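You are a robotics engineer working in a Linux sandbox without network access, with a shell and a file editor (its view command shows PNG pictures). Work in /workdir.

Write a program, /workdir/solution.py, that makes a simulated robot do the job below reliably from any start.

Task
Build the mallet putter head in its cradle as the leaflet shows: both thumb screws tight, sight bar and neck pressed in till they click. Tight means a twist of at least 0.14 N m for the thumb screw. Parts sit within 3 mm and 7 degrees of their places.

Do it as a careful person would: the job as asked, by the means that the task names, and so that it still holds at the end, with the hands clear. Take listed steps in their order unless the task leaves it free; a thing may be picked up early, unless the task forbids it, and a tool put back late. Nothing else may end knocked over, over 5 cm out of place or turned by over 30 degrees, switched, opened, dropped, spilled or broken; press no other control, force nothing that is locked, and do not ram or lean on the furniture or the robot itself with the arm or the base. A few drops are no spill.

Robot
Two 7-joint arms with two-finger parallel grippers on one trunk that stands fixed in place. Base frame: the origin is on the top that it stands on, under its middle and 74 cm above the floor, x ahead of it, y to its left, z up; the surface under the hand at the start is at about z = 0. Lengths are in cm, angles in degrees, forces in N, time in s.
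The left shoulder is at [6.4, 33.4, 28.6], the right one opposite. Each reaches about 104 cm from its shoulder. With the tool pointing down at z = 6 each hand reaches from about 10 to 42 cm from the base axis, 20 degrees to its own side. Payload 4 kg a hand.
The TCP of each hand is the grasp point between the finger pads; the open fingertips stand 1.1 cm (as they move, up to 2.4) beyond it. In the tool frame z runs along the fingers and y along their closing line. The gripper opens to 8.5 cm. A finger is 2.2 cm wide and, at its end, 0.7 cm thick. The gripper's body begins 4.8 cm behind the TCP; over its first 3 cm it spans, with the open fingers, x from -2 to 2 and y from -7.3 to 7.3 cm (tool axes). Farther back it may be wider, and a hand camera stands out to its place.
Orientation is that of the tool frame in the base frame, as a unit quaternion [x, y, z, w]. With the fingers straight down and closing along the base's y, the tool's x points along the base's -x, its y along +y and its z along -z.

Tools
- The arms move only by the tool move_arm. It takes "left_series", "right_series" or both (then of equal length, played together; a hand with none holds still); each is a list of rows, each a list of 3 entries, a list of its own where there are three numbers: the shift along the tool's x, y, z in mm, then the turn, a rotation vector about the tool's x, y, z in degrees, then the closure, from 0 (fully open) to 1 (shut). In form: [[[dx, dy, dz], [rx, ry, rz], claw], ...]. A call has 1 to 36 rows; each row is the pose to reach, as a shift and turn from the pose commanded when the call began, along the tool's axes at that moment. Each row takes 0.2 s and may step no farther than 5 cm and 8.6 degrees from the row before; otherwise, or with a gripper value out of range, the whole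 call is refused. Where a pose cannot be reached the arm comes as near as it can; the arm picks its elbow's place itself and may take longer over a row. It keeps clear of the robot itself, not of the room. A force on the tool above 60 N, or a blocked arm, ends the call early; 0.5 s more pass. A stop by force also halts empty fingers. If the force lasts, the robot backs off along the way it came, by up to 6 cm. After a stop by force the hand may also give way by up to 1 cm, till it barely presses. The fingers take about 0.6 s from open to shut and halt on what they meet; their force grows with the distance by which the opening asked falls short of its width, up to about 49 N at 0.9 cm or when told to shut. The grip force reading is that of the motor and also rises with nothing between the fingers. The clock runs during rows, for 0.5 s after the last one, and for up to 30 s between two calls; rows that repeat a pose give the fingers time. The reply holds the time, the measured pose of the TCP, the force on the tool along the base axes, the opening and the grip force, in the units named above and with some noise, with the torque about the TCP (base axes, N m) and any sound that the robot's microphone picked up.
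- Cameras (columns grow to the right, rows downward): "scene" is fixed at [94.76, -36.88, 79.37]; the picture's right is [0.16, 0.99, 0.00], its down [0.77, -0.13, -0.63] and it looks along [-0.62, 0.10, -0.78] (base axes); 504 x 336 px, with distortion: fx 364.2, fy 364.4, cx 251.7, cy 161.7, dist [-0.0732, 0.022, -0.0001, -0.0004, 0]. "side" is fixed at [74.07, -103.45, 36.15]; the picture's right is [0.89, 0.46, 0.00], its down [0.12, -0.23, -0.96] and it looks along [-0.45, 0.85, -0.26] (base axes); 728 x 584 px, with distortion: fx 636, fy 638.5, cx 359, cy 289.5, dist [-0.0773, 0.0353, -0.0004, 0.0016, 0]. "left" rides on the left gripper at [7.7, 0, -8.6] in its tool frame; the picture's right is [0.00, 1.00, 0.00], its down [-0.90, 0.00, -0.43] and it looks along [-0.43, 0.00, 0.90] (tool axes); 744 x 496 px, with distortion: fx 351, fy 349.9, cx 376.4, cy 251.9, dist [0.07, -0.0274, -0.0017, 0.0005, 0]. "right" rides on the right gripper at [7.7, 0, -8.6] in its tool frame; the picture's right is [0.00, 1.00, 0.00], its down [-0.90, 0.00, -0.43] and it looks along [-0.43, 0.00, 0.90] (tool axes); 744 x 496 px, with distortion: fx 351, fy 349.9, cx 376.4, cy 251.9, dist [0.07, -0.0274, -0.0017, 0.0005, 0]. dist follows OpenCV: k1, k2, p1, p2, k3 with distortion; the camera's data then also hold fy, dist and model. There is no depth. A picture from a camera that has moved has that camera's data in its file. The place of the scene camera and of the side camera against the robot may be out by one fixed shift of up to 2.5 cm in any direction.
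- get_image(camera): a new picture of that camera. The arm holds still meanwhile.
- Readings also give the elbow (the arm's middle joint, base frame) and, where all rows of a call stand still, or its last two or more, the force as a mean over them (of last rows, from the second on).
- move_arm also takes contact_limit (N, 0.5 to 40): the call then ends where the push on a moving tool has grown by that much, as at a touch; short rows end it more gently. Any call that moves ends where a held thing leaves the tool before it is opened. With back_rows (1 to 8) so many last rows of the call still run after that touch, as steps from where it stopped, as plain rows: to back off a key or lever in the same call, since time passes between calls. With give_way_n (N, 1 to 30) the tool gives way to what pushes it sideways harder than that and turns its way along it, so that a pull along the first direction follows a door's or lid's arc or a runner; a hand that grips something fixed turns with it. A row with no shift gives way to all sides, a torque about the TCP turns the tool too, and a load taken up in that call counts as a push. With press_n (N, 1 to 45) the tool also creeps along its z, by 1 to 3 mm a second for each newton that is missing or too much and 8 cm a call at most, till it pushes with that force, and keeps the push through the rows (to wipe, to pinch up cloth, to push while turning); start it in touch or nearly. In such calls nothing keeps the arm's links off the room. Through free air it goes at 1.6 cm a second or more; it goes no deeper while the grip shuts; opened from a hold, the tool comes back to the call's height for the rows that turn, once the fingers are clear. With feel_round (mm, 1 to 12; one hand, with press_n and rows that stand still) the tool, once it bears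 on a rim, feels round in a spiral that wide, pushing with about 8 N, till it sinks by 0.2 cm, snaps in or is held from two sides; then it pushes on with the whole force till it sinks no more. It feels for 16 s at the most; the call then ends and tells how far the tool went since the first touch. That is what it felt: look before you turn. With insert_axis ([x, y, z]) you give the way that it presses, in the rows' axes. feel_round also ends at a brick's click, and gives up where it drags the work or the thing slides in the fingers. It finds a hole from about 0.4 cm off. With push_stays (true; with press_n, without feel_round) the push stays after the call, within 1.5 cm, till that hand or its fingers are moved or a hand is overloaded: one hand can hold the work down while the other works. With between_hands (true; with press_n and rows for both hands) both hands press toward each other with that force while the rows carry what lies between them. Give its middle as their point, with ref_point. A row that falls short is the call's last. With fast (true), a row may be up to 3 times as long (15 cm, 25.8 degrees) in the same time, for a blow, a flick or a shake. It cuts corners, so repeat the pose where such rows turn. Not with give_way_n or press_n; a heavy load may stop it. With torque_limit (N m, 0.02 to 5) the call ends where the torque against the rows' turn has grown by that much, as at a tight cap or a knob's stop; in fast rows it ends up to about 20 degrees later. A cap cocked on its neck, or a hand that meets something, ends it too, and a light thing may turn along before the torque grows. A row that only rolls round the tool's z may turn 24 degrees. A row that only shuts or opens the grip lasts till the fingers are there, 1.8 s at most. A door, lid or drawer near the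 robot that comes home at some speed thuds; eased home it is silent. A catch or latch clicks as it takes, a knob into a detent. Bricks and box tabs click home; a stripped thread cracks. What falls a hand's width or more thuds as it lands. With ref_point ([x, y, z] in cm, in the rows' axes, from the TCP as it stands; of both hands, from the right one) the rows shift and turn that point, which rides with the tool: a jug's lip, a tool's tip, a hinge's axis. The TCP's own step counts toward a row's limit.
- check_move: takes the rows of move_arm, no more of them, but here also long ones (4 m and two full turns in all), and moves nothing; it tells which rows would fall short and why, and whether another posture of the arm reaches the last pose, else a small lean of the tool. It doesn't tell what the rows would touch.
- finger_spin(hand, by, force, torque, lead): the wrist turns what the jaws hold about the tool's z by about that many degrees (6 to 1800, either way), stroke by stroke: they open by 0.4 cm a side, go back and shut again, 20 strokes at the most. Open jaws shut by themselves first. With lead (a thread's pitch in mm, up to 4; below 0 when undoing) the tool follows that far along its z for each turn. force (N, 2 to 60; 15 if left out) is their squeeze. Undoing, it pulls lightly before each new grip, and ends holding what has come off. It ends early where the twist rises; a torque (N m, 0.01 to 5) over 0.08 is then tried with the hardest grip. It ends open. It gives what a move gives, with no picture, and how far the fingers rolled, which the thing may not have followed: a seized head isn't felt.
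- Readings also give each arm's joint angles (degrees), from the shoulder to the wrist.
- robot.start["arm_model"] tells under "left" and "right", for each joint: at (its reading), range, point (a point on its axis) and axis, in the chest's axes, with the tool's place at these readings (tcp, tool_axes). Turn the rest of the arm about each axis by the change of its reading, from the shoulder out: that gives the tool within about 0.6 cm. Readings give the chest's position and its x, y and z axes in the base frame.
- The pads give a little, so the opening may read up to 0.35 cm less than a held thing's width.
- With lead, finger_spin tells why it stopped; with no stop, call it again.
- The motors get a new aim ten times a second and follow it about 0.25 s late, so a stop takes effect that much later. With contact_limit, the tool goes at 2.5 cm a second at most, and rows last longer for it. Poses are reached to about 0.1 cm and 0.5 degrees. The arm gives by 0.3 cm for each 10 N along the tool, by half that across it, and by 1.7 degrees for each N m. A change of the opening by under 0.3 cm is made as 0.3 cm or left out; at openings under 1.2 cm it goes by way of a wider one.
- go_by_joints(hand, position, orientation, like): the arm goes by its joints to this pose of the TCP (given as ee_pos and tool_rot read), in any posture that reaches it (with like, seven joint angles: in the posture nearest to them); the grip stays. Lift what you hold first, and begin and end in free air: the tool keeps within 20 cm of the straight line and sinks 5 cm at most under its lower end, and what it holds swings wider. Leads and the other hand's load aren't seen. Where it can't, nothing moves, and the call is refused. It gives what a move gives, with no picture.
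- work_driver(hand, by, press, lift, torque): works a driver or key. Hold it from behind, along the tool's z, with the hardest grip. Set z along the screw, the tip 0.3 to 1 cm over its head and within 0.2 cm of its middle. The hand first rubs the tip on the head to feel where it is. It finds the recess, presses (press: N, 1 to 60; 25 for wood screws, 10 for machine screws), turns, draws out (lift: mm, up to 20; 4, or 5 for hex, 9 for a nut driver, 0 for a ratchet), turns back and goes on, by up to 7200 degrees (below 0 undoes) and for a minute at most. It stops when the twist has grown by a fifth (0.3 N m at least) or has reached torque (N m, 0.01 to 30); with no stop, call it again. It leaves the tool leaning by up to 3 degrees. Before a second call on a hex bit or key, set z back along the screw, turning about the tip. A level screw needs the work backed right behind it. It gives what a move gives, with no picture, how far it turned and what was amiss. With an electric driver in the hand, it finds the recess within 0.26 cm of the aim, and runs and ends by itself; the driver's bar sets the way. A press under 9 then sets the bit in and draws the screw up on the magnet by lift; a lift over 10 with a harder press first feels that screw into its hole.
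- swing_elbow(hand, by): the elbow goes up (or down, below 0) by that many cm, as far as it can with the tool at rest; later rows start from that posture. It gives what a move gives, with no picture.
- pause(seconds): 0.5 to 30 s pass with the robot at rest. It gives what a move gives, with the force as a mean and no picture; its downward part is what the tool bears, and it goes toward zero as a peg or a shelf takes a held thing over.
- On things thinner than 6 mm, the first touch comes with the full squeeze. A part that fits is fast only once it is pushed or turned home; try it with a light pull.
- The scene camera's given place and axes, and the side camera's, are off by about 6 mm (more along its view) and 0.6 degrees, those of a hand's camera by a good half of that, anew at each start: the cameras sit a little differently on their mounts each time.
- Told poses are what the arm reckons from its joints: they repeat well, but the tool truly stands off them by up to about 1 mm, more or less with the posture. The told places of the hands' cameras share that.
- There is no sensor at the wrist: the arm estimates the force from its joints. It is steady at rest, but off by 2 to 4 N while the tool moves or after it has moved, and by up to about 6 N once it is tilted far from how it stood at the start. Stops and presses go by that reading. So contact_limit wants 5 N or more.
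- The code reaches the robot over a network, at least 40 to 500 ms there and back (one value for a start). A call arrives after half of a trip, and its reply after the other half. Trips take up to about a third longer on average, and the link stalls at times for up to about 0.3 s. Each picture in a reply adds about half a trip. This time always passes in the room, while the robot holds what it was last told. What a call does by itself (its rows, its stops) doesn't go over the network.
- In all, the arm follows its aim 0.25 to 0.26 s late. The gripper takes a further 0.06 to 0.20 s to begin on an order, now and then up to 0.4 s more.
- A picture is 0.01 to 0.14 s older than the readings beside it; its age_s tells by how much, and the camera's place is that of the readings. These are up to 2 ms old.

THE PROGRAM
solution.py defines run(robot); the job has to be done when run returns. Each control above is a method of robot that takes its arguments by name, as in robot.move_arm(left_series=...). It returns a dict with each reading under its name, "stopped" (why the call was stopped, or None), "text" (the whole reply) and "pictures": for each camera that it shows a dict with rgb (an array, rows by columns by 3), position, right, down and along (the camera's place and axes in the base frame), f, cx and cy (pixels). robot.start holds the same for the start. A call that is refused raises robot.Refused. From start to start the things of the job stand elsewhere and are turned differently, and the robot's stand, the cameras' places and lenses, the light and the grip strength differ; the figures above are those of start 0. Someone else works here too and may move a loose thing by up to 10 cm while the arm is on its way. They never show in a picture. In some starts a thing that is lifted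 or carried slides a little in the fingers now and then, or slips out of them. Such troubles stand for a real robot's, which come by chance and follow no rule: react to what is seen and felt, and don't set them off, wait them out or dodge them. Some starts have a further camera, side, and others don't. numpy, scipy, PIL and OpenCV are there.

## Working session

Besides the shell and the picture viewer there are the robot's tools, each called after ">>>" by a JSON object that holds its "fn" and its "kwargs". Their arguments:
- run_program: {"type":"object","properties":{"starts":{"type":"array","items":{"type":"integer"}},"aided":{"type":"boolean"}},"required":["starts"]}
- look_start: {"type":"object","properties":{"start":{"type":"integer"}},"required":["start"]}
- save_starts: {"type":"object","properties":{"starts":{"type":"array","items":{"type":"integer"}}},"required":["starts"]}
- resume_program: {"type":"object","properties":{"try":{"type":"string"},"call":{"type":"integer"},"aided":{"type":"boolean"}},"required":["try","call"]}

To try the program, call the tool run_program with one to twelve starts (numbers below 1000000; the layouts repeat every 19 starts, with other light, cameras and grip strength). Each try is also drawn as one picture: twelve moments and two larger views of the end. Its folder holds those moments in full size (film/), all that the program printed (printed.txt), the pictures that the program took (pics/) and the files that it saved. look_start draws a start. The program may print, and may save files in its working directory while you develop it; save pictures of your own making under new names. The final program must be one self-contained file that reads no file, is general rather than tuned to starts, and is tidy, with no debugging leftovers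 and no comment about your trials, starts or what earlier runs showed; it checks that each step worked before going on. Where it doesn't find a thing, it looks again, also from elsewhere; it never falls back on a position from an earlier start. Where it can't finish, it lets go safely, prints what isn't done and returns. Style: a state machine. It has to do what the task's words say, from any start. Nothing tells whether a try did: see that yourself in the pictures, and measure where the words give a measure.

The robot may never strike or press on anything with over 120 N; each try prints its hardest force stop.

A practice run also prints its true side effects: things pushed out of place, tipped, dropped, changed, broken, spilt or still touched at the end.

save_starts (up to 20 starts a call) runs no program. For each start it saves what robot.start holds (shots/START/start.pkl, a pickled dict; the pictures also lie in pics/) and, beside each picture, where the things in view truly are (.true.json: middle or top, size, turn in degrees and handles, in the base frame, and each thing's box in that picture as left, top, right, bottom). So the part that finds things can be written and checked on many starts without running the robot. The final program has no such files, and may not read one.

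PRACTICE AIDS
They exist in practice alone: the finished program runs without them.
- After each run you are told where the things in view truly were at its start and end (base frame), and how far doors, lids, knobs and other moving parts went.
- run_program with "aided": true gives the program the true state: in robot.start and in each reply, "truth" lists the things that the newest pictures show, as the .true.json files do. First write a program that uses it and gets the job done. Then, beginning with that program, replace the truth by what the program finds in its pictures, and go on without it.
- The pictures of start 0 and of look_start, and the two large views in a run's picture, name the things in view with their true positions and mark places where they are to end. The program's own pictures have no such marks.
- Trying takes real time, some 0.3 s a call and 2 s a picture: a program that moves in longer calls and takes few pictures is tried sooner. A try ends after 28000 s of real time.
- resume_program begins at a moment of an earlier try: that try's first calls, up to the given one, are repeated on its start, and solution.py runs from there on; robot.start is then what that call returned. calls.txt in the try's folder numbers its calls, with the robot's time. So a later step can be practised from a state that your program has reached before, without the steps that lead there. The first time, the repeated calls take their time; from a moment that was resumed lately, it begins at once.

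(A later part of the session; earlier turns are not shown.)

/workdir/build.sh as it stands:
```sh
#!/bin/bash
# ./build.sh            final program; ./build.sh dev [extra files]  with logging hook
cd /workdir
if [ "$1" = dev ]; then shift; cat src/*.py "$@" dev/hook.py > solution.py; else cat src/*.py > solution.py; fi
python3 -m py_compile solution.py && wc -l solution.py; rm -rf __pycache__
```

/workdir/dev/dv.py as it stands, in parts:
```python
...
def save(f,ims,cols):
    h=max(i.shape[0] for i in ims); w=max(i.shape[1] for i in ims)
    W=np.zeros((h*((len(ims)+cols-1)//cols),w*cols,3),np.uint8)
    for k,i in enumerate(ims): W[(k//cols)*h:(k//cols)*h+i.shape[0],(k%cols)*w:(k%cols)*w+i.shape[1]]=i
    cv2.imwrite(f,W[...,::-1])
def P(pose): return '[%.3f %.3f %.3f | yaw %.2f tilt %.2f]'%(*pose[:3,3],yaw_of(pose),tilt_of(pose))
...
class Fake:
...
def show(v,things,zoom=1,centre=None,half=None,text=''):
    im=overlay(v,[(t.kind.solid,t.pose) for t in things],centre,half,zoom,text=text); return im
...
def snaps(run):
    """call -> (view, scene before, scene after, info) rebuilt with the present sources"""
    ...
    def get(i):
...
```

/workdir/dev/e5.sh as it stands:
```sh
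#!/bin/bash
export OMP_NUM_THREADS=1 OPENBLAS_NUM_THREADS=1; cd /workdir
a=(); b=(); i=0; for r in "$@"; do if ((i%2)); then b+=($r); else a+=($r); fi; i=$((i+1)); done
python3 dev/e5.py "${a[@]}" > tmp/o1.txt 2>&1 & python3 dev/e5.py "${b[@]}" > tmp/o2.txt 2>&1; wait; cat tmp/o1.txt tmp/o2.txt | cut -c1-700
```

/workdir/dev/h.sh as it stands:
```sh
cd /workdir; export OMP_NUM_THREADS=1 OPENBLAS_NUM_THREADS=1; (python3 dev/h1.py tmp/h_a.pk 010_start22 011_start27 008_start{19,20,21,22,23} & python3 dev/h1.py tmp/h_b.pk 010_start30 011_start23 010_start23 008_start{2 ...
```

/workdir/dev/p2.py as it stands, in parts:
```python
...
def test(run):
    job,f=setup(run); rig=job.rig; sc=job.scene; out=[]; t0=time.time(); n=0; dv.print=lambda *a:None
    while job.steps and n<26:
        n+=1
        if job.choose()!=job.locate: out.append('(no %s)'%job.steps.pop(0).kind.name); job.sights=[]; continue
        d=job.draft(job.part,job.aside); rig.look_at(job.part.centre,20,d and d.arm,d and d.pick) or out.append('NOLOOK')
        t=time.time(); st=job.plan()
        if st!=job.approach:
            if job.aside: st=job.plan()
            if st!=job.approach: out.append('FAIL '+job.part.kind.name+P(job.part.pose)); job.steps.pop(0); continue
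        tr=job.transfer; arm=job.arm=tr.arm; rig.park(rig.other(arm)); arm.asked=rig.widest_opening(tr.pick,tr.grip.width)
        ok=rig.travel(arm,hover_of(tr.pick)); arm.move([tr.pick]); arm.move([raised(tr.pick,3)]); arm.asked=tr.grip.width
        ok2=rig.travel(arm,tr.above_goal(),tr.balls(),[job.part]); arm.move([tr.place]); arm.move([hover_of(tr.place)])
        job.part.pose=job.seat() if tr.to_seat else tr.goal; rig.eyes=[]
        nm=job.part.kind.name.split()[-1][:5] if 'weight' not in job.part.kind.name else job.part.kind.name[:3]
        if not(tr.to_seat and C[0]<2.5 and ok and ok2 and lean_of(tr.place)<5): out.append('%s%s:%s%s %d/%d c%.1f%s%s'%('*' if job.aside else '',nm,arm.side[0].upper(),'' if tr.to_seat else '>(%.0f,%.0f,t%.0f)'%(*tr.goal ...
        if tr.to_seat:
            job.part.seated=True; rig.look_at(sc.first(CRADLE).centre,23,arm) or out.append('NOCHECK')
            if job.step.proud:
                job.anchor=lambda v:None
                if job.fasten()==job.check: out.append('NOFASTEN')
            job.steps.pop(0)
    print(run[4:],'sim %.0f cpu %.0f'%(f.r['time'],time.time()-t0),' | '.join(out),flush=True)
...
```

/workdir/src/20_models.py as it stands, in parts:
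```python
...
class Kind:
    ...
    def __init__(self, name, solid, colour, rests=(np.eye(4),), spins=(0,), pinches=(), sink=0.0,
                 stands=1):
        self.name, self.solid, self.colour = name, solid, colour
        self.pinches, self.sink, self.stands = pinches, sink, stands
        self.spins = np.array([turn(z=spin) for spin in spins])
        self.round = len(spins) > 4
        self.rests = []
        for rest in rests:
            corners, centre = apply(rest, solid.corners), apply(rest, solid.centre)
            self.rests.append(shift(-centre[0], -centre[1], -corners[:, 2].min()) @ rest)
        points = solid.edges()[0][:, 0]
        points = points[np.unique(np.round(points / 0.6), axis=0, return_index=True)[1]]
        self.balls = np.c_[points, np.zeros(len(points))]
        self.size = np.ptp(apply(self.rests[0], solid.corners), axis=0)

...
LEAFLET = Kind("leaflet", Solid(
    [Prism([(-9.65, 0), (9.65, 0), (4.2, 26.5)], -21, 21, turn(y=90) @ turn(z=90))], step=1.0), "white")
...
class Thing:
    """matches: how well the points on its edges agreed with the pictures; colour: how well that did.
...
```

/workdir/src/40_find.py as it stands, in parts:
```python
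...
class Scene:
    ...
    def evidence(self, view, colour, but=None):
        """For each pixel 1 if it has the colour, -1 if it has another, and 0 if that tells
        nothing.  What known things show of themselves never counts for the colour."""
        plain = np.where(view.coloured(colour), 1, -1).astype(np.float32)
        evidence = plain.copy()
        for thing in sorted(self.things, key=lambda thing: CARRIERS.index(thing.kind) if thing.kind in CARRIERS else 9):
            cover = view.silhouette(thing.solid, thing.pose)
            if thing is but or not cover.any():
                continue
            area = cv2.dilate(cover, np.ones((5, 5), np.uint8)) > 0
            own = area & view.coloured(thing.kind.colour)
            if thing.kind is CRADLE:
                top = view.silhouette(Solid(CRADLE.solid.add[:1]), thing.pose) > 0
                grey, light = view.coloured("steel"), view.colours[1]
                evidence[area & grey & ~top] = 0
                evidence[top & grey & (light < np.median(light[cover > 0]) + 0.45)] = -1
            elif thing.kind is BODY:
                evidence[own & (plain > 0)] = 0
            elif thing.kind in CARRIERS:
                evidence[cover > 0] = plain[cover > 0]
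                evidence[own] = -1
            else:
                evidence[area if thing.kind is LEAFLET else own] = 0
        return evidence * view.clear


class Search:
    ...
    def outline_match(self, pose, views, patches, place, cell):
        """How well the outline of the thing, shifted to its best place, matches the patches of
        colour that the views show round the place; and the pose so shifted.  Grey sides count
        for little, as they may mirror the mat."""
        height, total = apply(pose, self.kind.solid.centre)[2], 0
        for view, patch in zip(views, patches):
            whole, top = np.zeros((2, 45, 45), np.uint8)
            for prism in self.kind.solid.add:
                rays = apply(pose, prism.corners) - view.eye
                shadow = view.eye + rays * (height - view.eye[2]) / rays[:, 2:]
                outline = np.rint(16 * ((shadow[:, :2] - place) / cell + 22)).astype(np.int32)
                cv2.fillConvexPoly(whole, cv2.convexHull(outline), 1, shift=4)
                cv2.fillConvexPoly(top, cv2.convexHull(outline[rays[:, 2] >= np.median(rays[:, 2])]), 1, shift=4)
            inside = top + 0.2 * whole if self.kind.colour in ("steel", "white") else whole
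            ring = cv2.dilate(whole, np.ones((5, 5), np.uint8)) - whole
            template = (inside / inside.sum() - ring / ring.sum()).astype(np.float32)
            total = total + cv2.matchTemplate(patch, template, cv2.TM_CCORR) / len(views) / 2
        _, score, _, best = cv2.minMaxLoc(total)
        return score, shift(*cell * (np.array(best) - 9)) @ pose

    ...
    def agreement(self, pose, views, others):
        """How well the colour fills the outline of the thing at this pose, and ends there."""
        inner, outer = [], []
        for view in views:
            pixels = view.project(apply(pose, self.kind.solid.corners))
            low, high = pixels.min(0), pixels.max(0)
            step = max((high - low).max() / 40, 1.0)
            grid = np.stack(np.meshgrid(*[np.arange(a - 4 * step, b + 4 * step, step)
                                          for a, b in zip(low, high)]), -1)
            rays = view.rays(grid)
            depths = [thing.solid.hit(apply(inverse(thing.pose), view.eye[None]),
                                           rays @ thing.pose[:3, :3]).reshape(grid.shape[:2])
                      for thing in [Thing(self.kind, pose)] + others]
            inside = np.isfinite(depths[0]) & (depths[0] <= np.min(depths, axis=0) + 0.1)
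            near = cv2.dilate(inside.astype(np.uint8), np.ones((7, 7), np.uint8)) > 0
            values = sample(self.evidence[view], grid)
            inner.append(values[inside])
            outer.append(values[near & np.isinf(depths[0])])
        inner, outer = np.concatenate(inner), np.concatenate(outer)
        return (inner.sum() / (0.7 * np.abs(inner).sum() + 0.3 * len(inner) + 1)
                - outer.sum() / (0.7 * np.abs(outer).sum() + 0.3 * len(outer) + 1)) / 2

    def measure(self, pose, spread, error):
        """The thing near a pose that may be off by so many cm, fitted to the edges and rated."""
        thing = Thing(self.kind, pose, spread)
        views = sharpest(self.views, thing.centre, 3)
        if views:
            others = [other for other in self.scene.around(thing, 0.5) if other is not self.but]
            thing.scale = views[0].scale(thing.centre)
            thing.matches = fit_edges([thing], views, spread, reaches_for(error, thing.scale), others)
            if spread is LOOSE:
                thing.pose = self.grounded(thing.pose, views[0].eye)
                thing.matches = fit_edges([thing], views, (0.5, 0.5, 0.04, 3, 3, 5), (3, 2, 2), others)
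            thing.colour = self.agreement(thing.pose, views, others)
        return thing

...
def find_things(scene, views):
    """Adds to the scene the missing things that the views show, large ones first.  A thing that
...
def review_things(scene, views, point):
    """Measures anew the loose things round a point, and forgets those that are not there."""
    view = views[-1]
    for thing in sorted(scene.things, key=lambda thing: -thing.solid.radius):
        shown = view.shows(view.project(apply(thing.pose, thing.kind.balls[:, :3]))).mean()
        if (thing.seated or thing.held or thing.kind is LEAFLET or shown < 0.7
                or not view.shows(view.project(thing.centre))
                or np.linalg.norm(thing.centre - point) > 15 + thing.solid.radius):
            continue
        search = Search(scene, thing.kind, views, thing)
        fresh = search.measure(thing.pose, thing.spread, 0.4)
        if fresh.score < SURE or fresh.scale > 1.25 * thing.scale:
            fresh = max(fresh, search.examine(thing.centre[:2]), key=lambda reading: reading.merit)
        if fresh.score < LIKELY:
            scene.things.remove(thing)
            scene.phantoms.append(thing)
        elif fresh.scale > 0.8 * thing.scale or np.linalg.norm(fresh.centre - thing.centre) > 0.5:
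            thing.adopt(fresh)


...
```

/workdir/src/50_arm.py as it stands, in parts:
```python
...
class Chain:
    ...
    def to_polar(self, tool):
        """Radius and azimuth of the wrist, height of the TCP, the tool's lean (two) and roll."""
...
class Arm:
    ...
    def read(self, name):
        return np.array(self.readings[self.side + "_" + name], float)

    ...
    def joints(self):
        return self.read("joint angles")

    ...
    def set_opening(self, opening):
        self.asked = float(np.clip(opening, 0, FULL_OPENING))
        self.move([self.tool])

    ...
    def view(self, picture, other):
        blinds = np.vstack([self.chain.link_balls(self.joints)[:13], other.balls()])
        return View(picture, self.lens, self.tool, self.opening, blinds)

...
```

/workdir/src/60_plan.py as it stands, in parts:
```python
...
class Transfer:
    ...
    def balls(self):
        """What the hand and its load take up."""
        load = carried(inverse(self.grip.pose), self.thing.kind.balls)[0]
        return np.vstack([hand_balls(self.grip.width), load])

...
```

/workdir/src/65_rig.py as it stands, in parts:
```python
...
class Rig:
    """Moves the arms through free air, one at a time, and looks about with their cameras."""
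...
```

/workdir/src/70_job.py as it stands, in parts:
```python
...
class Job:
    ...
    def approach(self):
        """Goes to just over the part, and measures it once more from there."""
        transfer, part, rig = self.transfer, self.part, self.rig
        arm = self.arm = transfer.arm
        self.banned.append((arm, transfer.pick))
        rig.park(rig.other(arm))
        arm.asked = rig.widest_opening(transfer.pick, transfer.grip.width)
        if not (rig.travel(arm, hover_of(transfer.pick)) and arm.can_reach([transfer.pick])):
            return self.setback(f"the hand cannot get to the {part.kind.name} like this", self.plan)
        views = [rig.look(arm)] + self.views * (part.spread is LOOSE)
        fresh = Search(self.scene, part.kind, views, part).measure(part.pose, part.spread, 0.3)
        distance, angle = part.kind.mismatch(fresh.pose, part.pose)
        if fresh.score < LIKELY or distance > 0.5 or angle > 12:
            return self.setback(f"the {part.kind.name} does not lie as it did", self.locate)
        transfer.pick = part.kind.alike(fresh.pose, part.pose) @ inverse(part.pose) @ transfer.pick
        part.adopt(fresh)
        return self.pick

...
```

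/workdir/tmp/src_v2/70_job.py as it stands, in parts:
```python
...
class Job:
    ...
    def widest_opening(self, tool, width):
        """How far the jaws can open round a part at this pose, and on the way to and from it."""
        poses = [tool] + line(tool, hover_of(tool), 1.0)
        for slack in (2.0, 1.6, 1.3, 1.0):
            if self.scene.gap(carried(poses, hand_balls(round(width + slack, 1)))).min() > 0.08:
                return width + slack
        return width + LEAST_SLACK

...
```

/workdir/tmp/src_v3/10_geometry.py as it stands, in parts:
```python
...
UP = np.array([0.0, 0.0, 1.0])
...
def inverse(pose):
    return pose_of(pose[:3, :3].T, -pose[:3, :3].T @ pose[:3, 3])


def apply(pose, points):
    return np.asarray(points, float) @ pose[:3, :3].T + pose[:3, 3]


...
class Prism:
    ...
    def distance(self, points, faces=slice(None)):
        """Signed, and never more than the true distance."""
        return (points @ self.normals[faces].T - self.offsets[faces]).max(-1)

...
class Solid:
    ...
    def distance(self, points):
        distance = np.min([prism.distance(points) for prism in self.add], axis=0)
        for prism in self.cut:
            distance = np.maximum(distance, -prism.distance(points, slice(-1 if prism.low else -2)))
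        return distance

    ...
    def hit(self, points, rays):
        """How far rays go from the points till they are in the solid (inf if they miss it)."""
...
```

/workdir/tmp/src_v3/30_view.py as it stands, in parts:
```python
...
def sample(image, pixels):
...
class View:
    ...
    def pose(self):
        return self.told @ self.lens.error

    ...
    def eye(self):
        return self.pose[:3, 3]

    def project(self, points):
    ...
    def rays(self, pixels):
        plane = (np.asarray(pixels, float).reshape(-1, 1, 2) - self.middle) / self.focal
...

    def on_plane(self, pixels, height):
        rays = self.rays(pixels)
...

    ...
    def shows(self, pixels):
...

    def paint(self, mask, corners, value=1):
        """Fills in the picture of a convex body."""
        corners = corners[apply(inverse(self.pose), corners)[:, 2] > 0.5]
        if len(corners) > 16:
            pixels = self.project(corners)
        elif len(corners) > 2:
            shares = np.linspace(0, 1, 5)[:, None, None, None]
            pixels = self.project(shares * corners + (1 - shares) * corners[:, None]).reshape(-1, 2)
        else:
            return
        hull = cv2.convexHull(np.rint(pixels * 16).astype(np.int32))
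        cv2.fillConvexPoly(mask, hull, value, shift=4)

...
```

View /workdir/tmp/x.png

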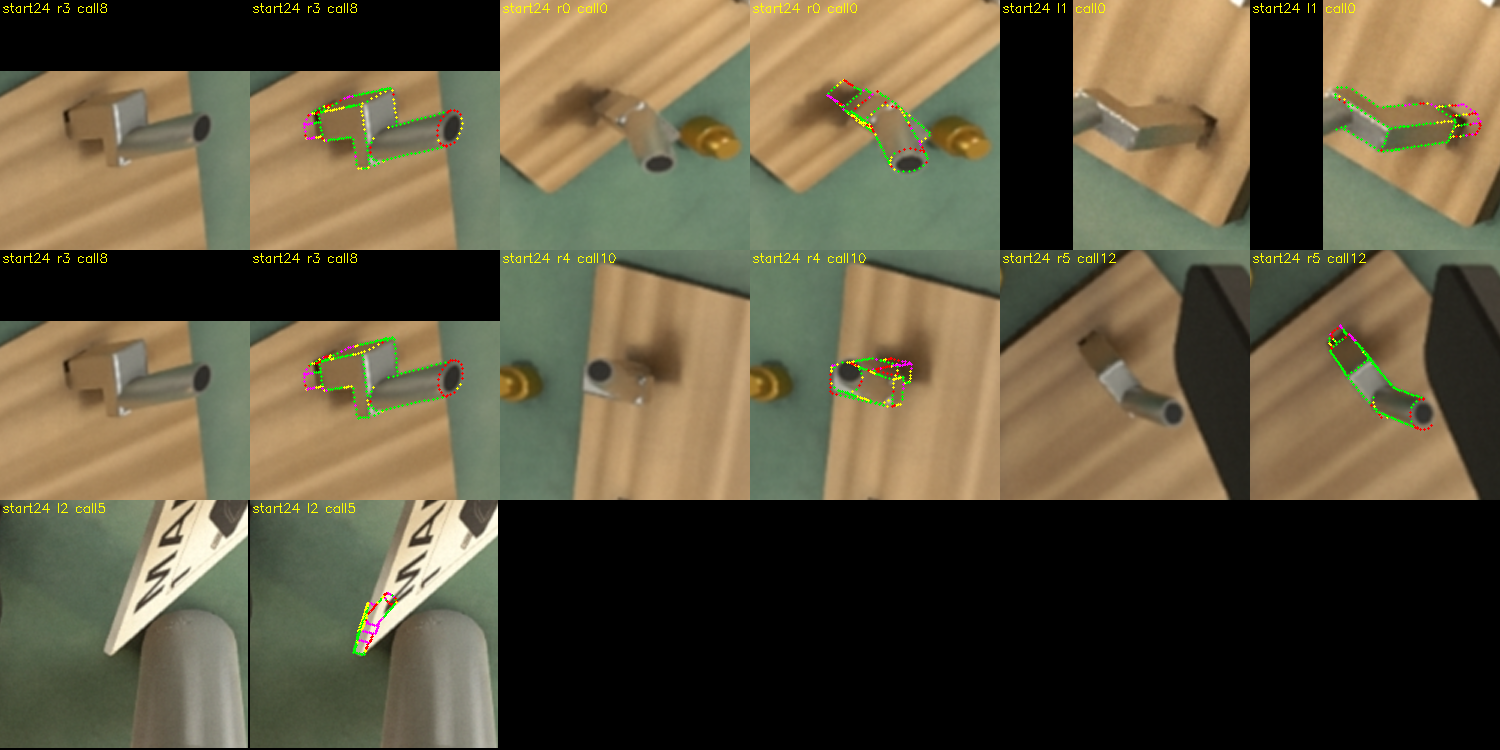

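```bash
cd /workdir && python3 - <<'E'
def sub(f,a,b):
    s=open(f).read(); assert s.count(a)==1,(f,a,s.count(a)); open(f,'w').write(s.replace(a,b))
f='src/40_find.py'
sub(f,'''            inside = top + 0.2 * whole if self.kind.colour in ("steel", "white") else whole
''','''            inside = top + 0.2 * whole if self.kind.grey else whole
''')
sub('src/20_models.py','''        self.round = len(spins) > 4
''','''        self.round, self.grey = len(spins) > 4, colour in ("steel", "white")
''')
sub(f,'''            depths = [thing.solid.hit(apply(inverse(thing.pose), view.eye[None]),
                                           rays @ thing.pose[:3, :3]).reshape(grid.shape[:2])
                      for thing in [Thing(self.kind, pose)] + others]
            inside = np.isfinite(depths[0]) & (depths[0] <= np.min(depths, axis=0) + 0.1)
            near = cv2.dilate(inside.astype(np.uint8), np.ones((7, 7), np.uint8)) > 0
            values = sample(self.evidence[view], grid)
            inner.append(values[inside])
''','''            depths = [thing.solid.hit(apply(inverse(thing.pose), view.eye[None]),
                                      rays @ thing.pose[:3, :3]).reshape(grid.shape[:2])
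                      for thing in [Thing(self.kind, pose)] + others]
            inside = np.isfinite(depths[0]) & (depths[0] <= np.min(depths, axis=0) + 0.1)
            near = cv2.dilate(inside.astype(np.uint8), np.ones((7, 7), np.uint8)) > 0
            values = sample(self.evidence[view], grid)
            over = view.eye + depths[0][inside, None] * rays[inside.ravel()] + 0.1 * UP
            upward = np.clip(10 * self.kind.solid.distance(apply(inverse(pose), over)), 0.2, 1)
            inner.append(np.maximum(values[inside], -upward if self.kind.grey else -1))
''')
sub(f,'''            area = cv2.dilate(cover, np.ones((5, 5), np.uint8)) > 0
''','''            area = cv2.dilate(cover, np.ones((17, 17) if thing.kind is LEAFLET else (5, 5), np.uint8)) > 0
''')
E
cat > dev/d1.sh <<'E'
cd /workdir; export OMP_NUM_THREADS=1 OPENBLAS_NUM_THREADS=1; (python3 dev/d1.py 19 20 21 22 23 > tmp/o1.txt & python3 dev/d1.py 24 26 27 30 31 > tmp/o2.txt; wait; cat tmp/o1.txt tmp/o2.txt | python3 -c "
import sys
for l in sys.stdin:
    p=l.strip().split(' | '); print(p[0][:p[0].index(']')+1],[x for x in p[1:] if 'L ' not in x and ('!!' in x or min(map(float,x.split()[1].split('/')))<.5 and 'Cr' not in x)])")
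E
chmod +x dev/d1.sh; dev/h.sh; dev/d1.sh; dev/e5.sh 010_start22 010_start30 011_start23 011_start27
```

```text
279
372
no right hyp 7 22 150 screw t0>57 s13 d1.0 0.22/0.47 | 27 62 screw t0>179 s15 d1.1 0.29/0.42 | 27 360 plate t10>1 s12 d1.7 0.29/0.58 | 21 10 bar t0>90 s8 d1.4 0.46/0.43 | 30 56 screw t0>57 s16 d0.6 0.36/0.43 | 24 plate t7>0 s6 d1.5 0.53/0.59 | 30 brass t0>99 s11 d0.4 0.43/0.52
wrong choice 13 27 14 red t90>0 s12 d0.2 0.57/0.88 | 27 243 red t90>0 s19 d0.2 0.55/0.94 | 27 327 red t90>101 s23 d0.2 0.63/0.67 | 22 12 brass t0>0 s8 d0.9 0.89/0.78 | 22 12 screw t0>57 s8 d0.5 0.52/0.18 | 30 82 brass t0>0 s17 d0.4 0.71/0.69 | 30 94 brass t0>0 s18 d0.5 0.65/0.61 | 23 17 neck t90>77 s21 d0.7 0.45/0.50 | 23 103 screw t0>57 s15 d0.7 0.49/0.61 | 24 10 screw t180>0 s8 d1.0 0.74/0.86 | 24 16 insert t0>32 s9 d1.1 0.85/0.89 | 27 insert t0>0 s8 d1.3 0.72/0.77 | 27 brass t90>0 s8 d0.4 0.61/0.53
19 cal 1s find 5s MISSING [] []
20 cal 1s find 4s MISSING [] []
21 cal 1s find 6s MISSING [] ['N 0.48/0.86 d0.1 t90/90']
22 cal 1s find 5s MISSING [] []
23 cal 1s find 4s MISSING [] []
24 cal 1s find 5s MISSING [] []
26 cal 1s find 5s MISSING ['sight bar'] []
27 cal 1s find 4s MISSING [] ['!!Wb 0.60/0.53 d0.4 t0/90']
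30 cal 1s find 5s MISSING [] ['!!Wb 0.42/0.52 d0.4 t98/0']
31 cal 1s find 4s MISSING [] ['Wb 0.49/0.66 d0.2 t89/90']
010_start22 #414 FALSE N 0.51/0.44 s7 | #429 FALSE N 0.68/0.54 s7 | #432 FALSE N 0.45/0.63 s8 | #447 FALSE N 0.65/0.52 s7 | #450 FALSE N 0.58/0.49 s7 | #456 FALSE N 0.54/0.49 s7 | #471 FALSE N 0.65/0.54 s7 | #474 FALSE N 0.48/0.43 s7
011_start23 
bad 8 of 60 Sb e0.90 c0.88 s0.90/0.85 Wr e0.68 c0.88 s0.79/0.74 Wb e0.67 c0.88 s0.77/0.72 B e0.77 c0.91 s0.84/0.84 I e0.87 c0.94 s0.90/0.86 S e0.81 c0.81 s0.82/0.59 C e0.79 c0.95 s0.87/0.85 N e0.63 c0.80 s0.71/0.62
010_start30 #82 Wb d0.4 t0/0 0.72/0.69 | #86 Wb d0.5 t0/0 0.67/0.67 | #94 Wb d0.5 t0/0 0.64/0.62 | #98 Wb d0.5 t0/0 0.62/0.65
011_start27 #19 FALSE Sb 0.69/0.60 s16 | #30 FALSE S 0.59/0.54 s18 | #343 FALSE Wb 0.44/0.58 s13 | #428 Wb d0.4 t97/90 0.70/0.92
bad 8 of 98 B e0.86 c0.95 s0.90/0.89 I e0.81 c0.75 s0.77/0.77 Wb e0.64 c0.88 s0.75/0.60 N e0.57 c0.90 s0.73/0.69 Wr e0.73 c0.89 s0.80/0.66 S e0.79 c0.82 s0.79/0.74 C e0.83 c0.97 s0.90/0.90 Sb e0.87 c0.88 s0.88/0.83
```

```bash
cd /workdir && cat > dev/x5.py <<'E'
"""shows newly added things: RUN:call ..."""
import sys; sys.path.insert(0,'/workdir/dev')
from dv import *
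ims=[]
for a in sys.argv[1:]:
    run,c=a.split(':'); S,get=snaps(run); v,sc,_=get(int(c)); point=v.on_plane([v.middle+(0,-20)],1)[0]; before=list(sc.things)
    review_things(sc,[v],point); find_things(sc,[v])
    for t in sc.things:
        if t not in before:
            print(a,t.kind.name,P(t.pose),'%.2f/%.2f n%d'%(t.edges,t.colour,len(t.matches)))
            h=int(t.scale*t.solid.radius*2.5); ims+=[show(v,[],125/h,t.centre,h),show(v,[t],125/h,t.centre,h)]
save('tmp/x.png',ims,6)
E
python3 dev/x5.py 010_start22:429 010_start22:432 011_start27:19 011_start27:30 011_start27:343
```

```text
010_start22:429 putter neck [-2.162 35.845 0.640 | yaw -141.77 tilt 90.00] 0.68/0.54 n98
010_start22:432 putter neck [37.783 -5.494 4.040 | yaw -107.11 tilt 90.00] 0.45/0.63 n121
011_start27:19 parts block [28.248 -35.162 0.003 | yaw -91.01 tilt 0.00] 0.84/0.79 n314
011_start27:19 face insert [32.351 -30.229 0.203 | yaw -90.78 tilt 0.00] 0.93/0.77 n82
011_start27:19 sight bar [15.741 -20.914 1.806 | yaw -104.45 tilt 99.81] 0.69/0.60 n120
011_start27:30 thumb screw [14.093 -20.528 0.254 | yaw 24.36 tilt 57.50] 0.59/0.54 n31
011_start27:343 brass weight [13.664 -20.376 0.970 | yaw 152.35 tilt 100.13] 0.44/0.58 n85
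```

View /workdir/tmp/x.png

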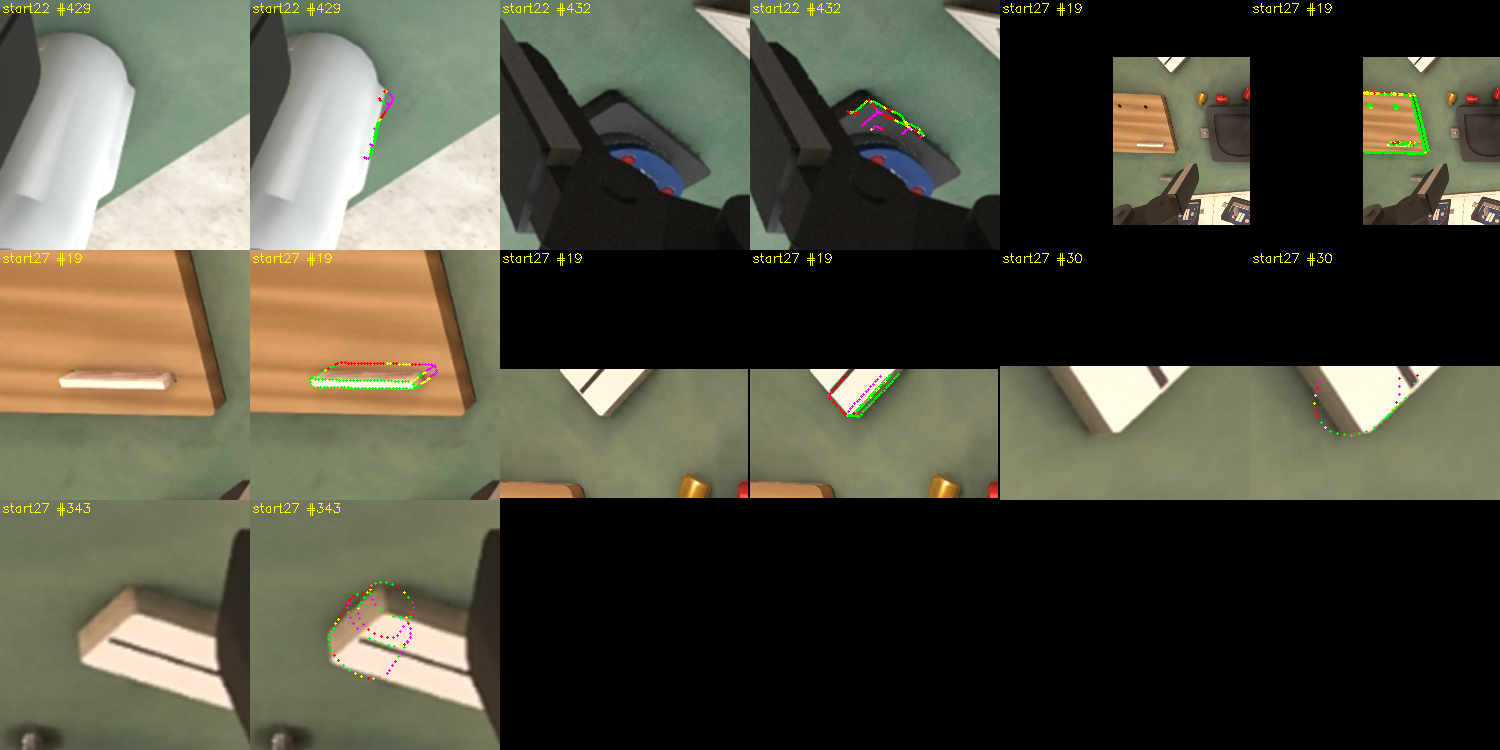

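```bash
cd /workdir && python3 - <<'E'
def sub(f,a,b):
    s=open(f).read(); assert s.count(a)==1,(f,a,s.count(a)); open(f,'w').write(s.replace(a,b))
f='src/40_find.py'
sub(f,'''            thing.colour = self.agreement(thing.pose, views, others)
''','''            shown = max(view.share_shown(thing) for view in views)
            thing.colour = self.agreement(thing.pose, views, others) * min(shown / 0.75, 1)
''')
sub(f,'''        shown = view.shows(view.project(apply(thing.pose, thing.kind.balls[:, :3]))).mean()
        if (thing.seated or thing.held or thing.kind is LEAFLET or shown < 0.7
''','''        if (thing.seated or thing.held or thing.kind is LEAFLET or view.share_shown(thing) < 0.7
''')
sub('src/30_view.py','''    def paint(self, mask''','''    def share_shown(self, thing):
        return self.shows(self.project(apply(thing.pose, thing.kind.balls[:, :3]))).mean()

    def paint(self, mask''')
E
dev/d1.sh; dev/e5.sh 010_start22 010_start30 011_start23 011_start27; export OMP_NUM_THREADS=1 OPENBLAS_NUM_THREADS=1; (python3 dev/p2.py 24 30 > tmp/o1.txt 2>&1 & python3 dev/p2.py 26 > tmp/o2.txt 2>&1; wait; cat tmp/o1.txt tmp/o2.txt | cut -c1-900)
```

```text
19 cal 1s find 5s MISSING [] []
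20 cal 1s find 4s MISSING [] []
21 cal 1s find 6s MISSING [] ['N 0.48/0.86 d0.1 t90/90']
22 cal 1s find 5s MISSING [] []
23 cal 1s find 4s MISSING [] []
24 cal 1s find 5s MISSING [] []
26 cal 1s find 4s MISSING ['sight bar'] []
27 cal 1s find 4s MISSING [] ['!!Wb 0.60/0.53 d0.4 t0/90']
30 cal 1s find 5s MISSING [] ['!!Wb 0.42/0.52 d0.4 t98/0']
31 cal 1s find 4s MISSING [] ['Wb 0.49/0.66 d0.2 t89/90']
010_start22 #414 FALSE N 0.51/0.39 s7 | #429 FALSE N 0.68/0.36 s7 | #432 FALSE N 0.45/0.44 s7 | #447 FALSE N 0.65/0.36 s7 | #450 FALSE N 0.58/0.31 s7 | #456 FALSE N 0.54/0.35 s7 | #471 FALSE N 0.65/0.38 s7 | #474 FALSE N 0.48/0.41 s7
011_start23 
bad 8 of 60 Sb e0.90 c0.88 s0.90/0.85 Wr e0.68 c0.88 s0.79/0.74 Wb e0.67 c0.88 s0.77/0.72 B e0.77 c0.91 s0.84/0.84 I e0.87 c0.94 s0.90/0.86 S e0.81 c0.81 s0.82/0.59 C e0.79 c0.95 s0.87/0.85 N e0.63 c0.80 s0.71/0.62
010_start30 #82 Wb d0.4 t0/0 0.72/0.69 | #86 Wb d0.5 t0/0 0.67/0.67 | #94 Wb d0.5 t0/0 0.64/0.62 | #98 Wb d0.5 t0/0 0.62/0.65
011_start27 #14 FALSE S 0.45/0.46 s12 | #30 FALSE S 0.39/0.53 s17 | #343 FALSE Wb 0.44/0.58 s13 | #428 Wb d0.4 t97/90 0.70/0.92
bad 8 of 98 B e0.86 c0.95 s0.90/0.89 I e0.81 c0.75 s0.77/0.77 Wb e0.64 c0.88 s0.75/0.60 N e0.57 c0.90 s0.73/0.69 Wr e0.73 c0.89 s0.80/0.66 S e0.79 c0.82 s0.79/0.74 C e0.83 c0.97 s0.90/0.90 Sb e0.87 c0.88 s0.88/0.83
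start24 sim 188 cpu 53 inser:L 0/0 c3.1 | screw:R>(39,-42,t90) 60/30 c16.3 | screw:R 59/30 c6.9 | bar:R 15/14 c3.8
start30 sim 255 cpu 41 bra:R>(37,-41,t90) 8/0 c13.5 | bra:R>(37,-58,t0) 59/30 c9.9 | screw:R 14/15 c1.6 NOTRAVEL | bar:R 15/15 c4.3 | neck:L>(59,-38,t0) 45/44 c10.9
start26 sim 244 cpu 68 *red:L>(41,-18,t0) 0/0 c3.6 | *bra:L>(39,-11,t0) 0/0 c4.2 | *bra:L>(32,-14,t0) 0/0 c4.2 | inser:R 30/29 c6.2 | bra:L 0/0 c2.6 | screw:L 30/29 c6.3 | (no sight bar) | neck:R 44/45 c8.8
```

```bash
cd /workdir && sed -i 's/\* min(shown \/ 0.75, 1)/* np.interp(shown, (0.3, 0.75), (0, 1))/' src/40_find.py && cat > dev/x6.py <<'E'
import sys; sys.path.insert(0,'/workdir/dev')
from p2 import *
import dv
tr=dv.Rig.travel
def travel(s,arm,goal,balls=None,ignore=(),floor=5.):
    q=arm.joints; T=arm.tool; r=tr(s,arm,goal,balls,ignore,floor)
    if not r: print('no travel',arm.side,sys._getframe(1).f_code.co_name,q.round(),arm.chain.to_polar(T).round(),arm.chain.to_polar(goal).round(),'now',arm.joints.round(), 'opening',arm.opening,arm.asked,balls is None)
    return r
dv.Rig.travel=travel
test('008_start30')
E
python3 dev/x6.py
```

```text
no travel right test [ -1.  50. -28.  73.  24.  63.  91.] [ 58.  13.  11.   0.   0. 107.] [ 64.   8.   9.   9.  12. -38.] now [ -1.  50. -28.  73.  24.  63.  91.] opening 8.5 4.0 True
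start30 sim 255 cpu 60 bra:R>(37,-41,t90) 8/0 c13.5 | bra:R>(37,-58,t0) 59/30 c9.9 | screw:R 14/15 c1.6 NOTRAVEL | bar:R 15/15 c4.3 | neck:L>(59,-38,t0) 45/44 c10.9
```

```bash
cd /workdir && python3 - <<'E'
def sub(f,a,b):
    s=open(f).read(); assert s.count(a)==1,(f,a,s.count(a)); open(f,'w').write(s.replace(a,b))
sub('src/70_job.py','''        arm.asked = rig.widest_opening(transfer.pick, transfer.grip.width)
''','''        arm.set_opening(rig.widest_opening(transfer.pick, transfer.grip.width))
''')
E
sed -i 's/arm.asked=rig.widest_opening(tr.pick,tr.grip.width)/arm.set_opening(rig.widest_opening(tr.pick,tr.grip.width))/' dev/p2.py; ./build.sh dev
```

```text
2411 solution.py
```

>>> {"fn": "run_program", "kwargs": {"starts": [27,30,24,26,22], "aided": true}}

```text
start 27: the program ran to its end; ended at 1558 s after 881 calls; force stops 0; side effects: none; picture: runs/012_start27/film.png
truly, at the start (base frame, cm): mallet body middle [20.5, 10.5, 1.3], turned -79.0 degrees; face insert middle [32.3, -30.2, 1.3], turned -91.0 degrees; brass weight middle [19.9, -1.7, 1.1], turned 109.0 degrees; brass weight middle [22.4, -18.1, 0.9], turned -118.0 degrees; red weight middle [22.4, -13.8, 0.9], turned 176.0 degrees; red weight middle [21.3, -8.6, 0.9], turned 68.0 degrees; crown plate middle [34.6, 22.8, 1.2], turned 73.0 degrees; thumb screw middle [32.3, 1.8, 1.0], turned -88.0 degrees; thumb screw middle [9.0, -25.9, 1.0], turned 41.0 degrees; sight bar middle [15.4, -21.7, 0.5], turned -143.0 degrees; putter neck middle [43.1, -27.7, 1.1], turned 136.0 degrees; leaflet middle [58.5, -11.8, 13.3], turned -84.0 degrees; crown rest middle [39.5, 21.1, 0.5], turned -108.0 degrees; masking tape middle [70.0, -53.0, 1.3], turned -90.0 degrees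; parts block middle [28.2, -35.2, 0.7], turned -91.0 degrees; mug middle [58.0, -73.0, 4.8], turned -50.0 degrees
truly, at the end (base frame, cm): mallet body middle [30.5, -10.1, 2.1], turned -90.0 degrees; face insert middle [25.8, -10.1, 2.3], turned -90.0 degrees; brass weight middle [28.6, -6.0, 2.3], turned 132.0 degrees; brass weight middle [28.7, -14.2, 2.3], turned 145.0 degrees; red weight middle [33.3, -13.1, 2.3], turned 124.0 degrees; red weight middle [33.2, -6.9, 2.3], turned -56.0 degrees; crown plate middle [30.8, -10.1, 3.0], turned -90.0 degrees; thumb screw middle [31.0, -6.8, 3.3], turned 152.0 degrees; thumb screw middle [31.0, -13.4, 3.3], turned 31.0 degrees; sight bar middle [30.9, -10.1, 3.1], turned 90.0 degrees; putter neck middle [26.1, -14.5, 5.6], turned -90.0 degrees; parts block middle [28.3, -35.2, 0.7], turned -91.0 degrees; crown rest middle [39.5, 21.1, 0.5], turned -108.0 degrees
10 setbacks: the brass weight slipped out of the fingers | the red weight does not lie as it did | the red weight is not where it was seen | the thumb screw slipped out of the fingers | the thumb screw is not in its seat | the thumb screw does not lie as it did 
 The putter head is built.
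calls 881 real 3173 s, of which robot 2909 s

start 30: the program ran to its end; ended at 979 s after 563 calls; force stops 0; side effects: none; picture: runs/012_start30/film.png
truly, at the start (base frame, cm): mallet body middle [27.9, -6.9, 1.3], turned 105.0 degrees; face insert middle [51.2, -31.9, 1.3], turned -37.0 degrees; brass weight middle [41.5, -27.4, 1.9], turned 118.0 degrees; brass weight middle [41.4, -45.2, 1.1], turned -26.0 degrees; red weight middle [44.8, -18.7, 1.1], turned -157.0 degrees; red weight middle [24.5, -24.8, 1.1], turned 109.0 degrees; crown plate middle [6.5, -15.5, 0.4], turned 146.0 degrees; thumb screw middle [25.8, -31.6, 1.0], turned 174.0 degrees; thumb screw middle [62.3, -19.7, 1.0], turned 102.0 degrees; sight bar middle [28.1, -39.0, 0.5], turned -138.0 degrees; putter neck middle [40.0, -51.7, 1.1], turned -173.0 degrees; leaflet middle [49.1, 3.8, 13.3], turned -46.0 degrees; parts block middle [52.8, -38.1, 0.7], turned -37.0 degrees
truly, at the end (base frame, cm): mallet body middle [35.8, -20.8, 2.1], turned -44.0 degrees; face insert middle [28.3, -28.0, 0.2], turned 34.0 degrees; brass weight middle [31.5, -19.3, 2.3], turned 114.0 degrees; brass weight middle [37.5, -24.9, 2.3], turned -23.0 degrees; red weight middle [39.9, -20.9, 2.3], turned -156.0 degrees; red weight middle [35.4, -16.7, 2.3], turned 111.0 degrees; crown plate middle [36.1, -20.6, 3.0], turned -44.0 degrees; thumb screw middle [33.7, -18.2, 3.3], turned 169.0 degrees; thumb screw middle [38.5, -22.8, 3.3], turned 94.0 degrees; sight bar middle [36.1, -20.5, 3.1], turned 137.0 degrees; putter neck middle [35.9, -27.0, 5.6], turned -44.0 degrees; leaflet middle [49.1, 3.8, 13.3], turned -46.0 degrees; ferrules carton middle [33.2, 40.3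, 2.8], turned -48.0 degrees; crown rest middle [13.0, 5.2, 0.5], turned -45.0 degrees; parts block middle [52.8, -38.0, 0.7], turned -37.0 degrees; lead tape carton middle [21.9, 50.2, 2.8], turned -41.0 degrees
3 setbacks: the jaws shut to 0.00 cm, which is not the face insert | the jaws shut to 1.80 cm, which is not the brass weight | the brass weight is not where it was seen 
 The putter head is built.
calls 563 real 2072 s, of which robot 1981 s

start 24: the program ran to its end; ended at 903 s after 553 calls; force stops 0; side effects: none; picture: runs/012_start24/film.png
truly, at the start (base frame, cm): mallet body middle [17.1, -4.3, 1.3], turned 57.0 degrees; face insert middle [46.0, -26.6, 1.3], turned -39.0 degrees; brass weight middle [53.6, -21.4, 1.1], turned 22.0 degrees; brass weight middle [55.6, -26.5, 1.1], turned -95.0 degrees; red weight middle [44.2, -46.6, 1.1], turned 21.0 degrees; red weight middle [42.6, -14.6, 1.1], turned 121.0 degrees; crown plate middle [0.4, 19.1, 1.2], turned 0.0 degrees; thumb screw middle [30.0, -1.7, 1.0], turned 70.0 degrees; thumb screw middle [39.7, -22.3, 1.0], turned 130.0 degrees; sight bar middle [29.3, -38.3, 0.5], turned -157.0 degrees; putter neck middle [53.1, -33.6, 4.3], turned -39.0 degrees; leaflet middle [41.5, 6.4, 13.3], turned -43.0 degrees; parts block middle [47.4, -32.9, 0.7], turned -39.0 degrees
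truly, at the end (base frame, cm): mallet body middle [28.6, -13.7, 2.1], turned -46.0 degrees; face insert middle [25.2, -17.0, 2.3], turned -46.0 degrees; brass weight middle [24.4, -12.1, 2.3], turned 57.0 degrees; brass weight middle [30.2, -17.9, 2.3], turned -80.0 degrees; red weight middle [32.8, -14.0, 2.3], turned 61.0 degrees; red weight middle [28.4, -9.6, 2.3], turned 153.0 degrees; crown plate middle [28.8, -13.5, 3.0], turned -46.0 degrees; thumb screw middle [31.3, -15.7, 3.3], turned 69.0 degrees; thumb screw middle [26.7, -11.0, 3.3], turned 121.0 degrees; sight bar middle [28.9, -13.5, 3.1], turned 134.0 degrees; putter neck middle [28.6, -19.9, 5.6], turned -46.0 degrees; leaflet middle [41.5, 6.4, 13.3], turned -43.0 degrees; ferrules carton middle [26.2, 47.4, 2.8], turned -48.0 degrees; parts block middle [47.3, -33.0, 0.7], turned -39.0 degrees; crown rest middle [6.6, 16.4, 0.5], turned -83.0 degrees
2 setbacks: the jaws shut to 0.00 cm, which is not the face insert | no way with the crown plate like this 
 The putter head is built.
calls 553 real 1971 s, of which robot 1861 s

start 26: the program ran to its end; ended at 557 s after 291 calls; force stops 0; side effects: none; picture: runs/012_start26/film.png
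truly, at the start (base frame, cm): mallet body middle [12.8, -16.7, 1.3], turned -54.0 degrees; face insert middle [35.1, -50.9, 1.3], turned -91.0 degrees; brass weight middle [24.9, -31.5, 2.7], turned -99.0 degrees; brass weight middle [25.3, -27.7, 2.7], turned 99.0 degrees; red weight middle [41.2, -52.1, 1.1], turned 48.0 degrees; red weight middle [30.6, -27.7, 1.9], turned 47.0 degrees; crown plate middle [32.3, 8.2, 1.1], turned 148.0 degrees; thumb screw middle [13.5, -34.5, 1.0], turned 96.0 degrees; thumb screw middle [19.9, -34.6, 1.0], turned 76.0 degrees; sight bar middle [17.8, -50.6, 0.5], turned 141.0 degrees; putter neck middle [39.1, -38.2, 1.1], turned 121.0 degrees; leaflet middle [58.2, -21.1, 13.3], turned -78.0 degrees; parts block middle [31.0, -55.8, 0.7], turned -91.0 degrees; ferrules carton middle [72.0, 15.0, 2.8], turned -93.0 degrees; crown rest middle [27.6, 0.9, 0.5], turned -107.0 degrees; mug middle [58.0, -93.0, 4.8], turned -50.0 degrees
truly, at the end (base frame, cm): mallet body middle [30.6, -30.0, 2.1], turned -91.0 degrees; face insert middle [25.9, -30.1, 3.4], turned -91.0 degrees; brass weight middle [32.7, -14.6, 1.1], turned -96.0 degrees; brass weight middle [38.8, -10.1, 1.1], turned 101.0 degrees; red weight middle [41.2, -52.1, 1.1], turned 48.0 degrees; red weight middle [40.9, -17.1, 1.1], turned 46.0 degrees; crown plate middle [32.3, 8.2, 1.1], turned 148.0 degrees; thumb screw middle [13.5, -34.5, 1.0], turned 96.0 degrees; thumb screw middle [19.9, -34.6, 1.0], turned 76.0 degrees; sight bar middle [17.8, -50.6, 0.5], turned 141.0 degrees; putter neck middle [39.1, -38.2, 1.1], turned 121.0 degrees; parts block middle [31.0, -55.8, 0.7], turned -91.0 degrees
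11 setbacks: the face insert is not in its seat | the hand cannot get to the face insert like this | the face insert does not lie as it did | the face insert is not where it was seen | the face insert is not where it was seen | the face insert is not where it was seen 
 Not done: face insert into its slot; brass weight into the left front pocket; brass weight into the right front pocket; red weight into the left rear 
calls 291 real 927 s, of which robot 670 s

start 22: the program ran to its end; ended at 870 s after 582 calls; force stops 0; side effects: none; picture: runs/012_start22/film.png
truly, at the start (base frame, cm): mallet body middle [21.9, 2.7, 1.3], turned 111.0 degrees; face insert middle [38.1, -32.8, 1.3], turned -101.0 degrees; brass weight middle [25.0, -12.3, 2.7], turned -99.0 degrees; brass weight middle [38.7, -18.0, 1.1], turned -29.0 degrees; red weight middle [16.0, -38.0, 1.1], turned -138.0 degrees; red weight middle [19.4, -8.5, 1.1], turned -117.0 degrees; crown plate middle [39.2, 38.4, 0.4], turned 0.0 degrees; thumb screw middle [39.6, -6.8, 1.0], turned -51.0 degrees; thumb screw middle [32.7, -18.7, 0.8], turned -5.0 degrees; sight bar middle [27.0, -18.7, 1.4], turned -115.0 degrees; putter neck middle [9.3, -15.2, 1.1], turned -46.0 degrees; leaflet middle [56.4, -20.7, 13.3], turned -90.0 degrees; parts block middle [33.2, -36.9, 0.7], turned -101.0 degrees; masking tape middle [70.0, -53.0, 1.3], turned -90.0 degrees; mug middle [58.0, -73.0, 4.8], turned -50.0 degrees; crown rest middle [32.9, 24.5, 0.5], turned -90.0 degrees
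truly, at the end (base frame, cm): mallet body middle [30.5, -10.1, 2.1], turned -90.0 degrees; face insert middle [25.8, -10.1, 2.3], turned -90.0 degrees; brass weight middle [28.7, -14.2, 2.3], turned -101.0 degrees; brass weight middle [28.6, -6.0, 2.3], turned -35.0 degrees; red weight middle [33.3, -13.2, 2.3], turned -151.0 degrees; red weight middle [33.3, -6.9, 2.3], turned -127.0 degrees; crown plate middle [30.9, -10.1, 3.0], turned -90.0 degrees; thumb screw middle [31.0, -6.8, 3.3], turned -55.0 degrees; thumb screw middle [31.0, -13.4, 3.3], turned -14.0 degrees; sight bar middle [30.9, -10.1, 3.1], turned -89.0 degrees; putter neck middle [26.1, -14.5, 5.6], turned -90.0 degrees; parts block middle [33.3, -37.0, 0.7], turned -101.0 degrees; crown rest middle [32.9, 24.5, 0.5], turned -90.0 degrees
2 setbacks: the jaws shut to 0.00 cm, which is not the red weight | the red weight is not where it was seen 
 The putter head is built.
calls 582 real 1805 s, of which robot 1702 s
```

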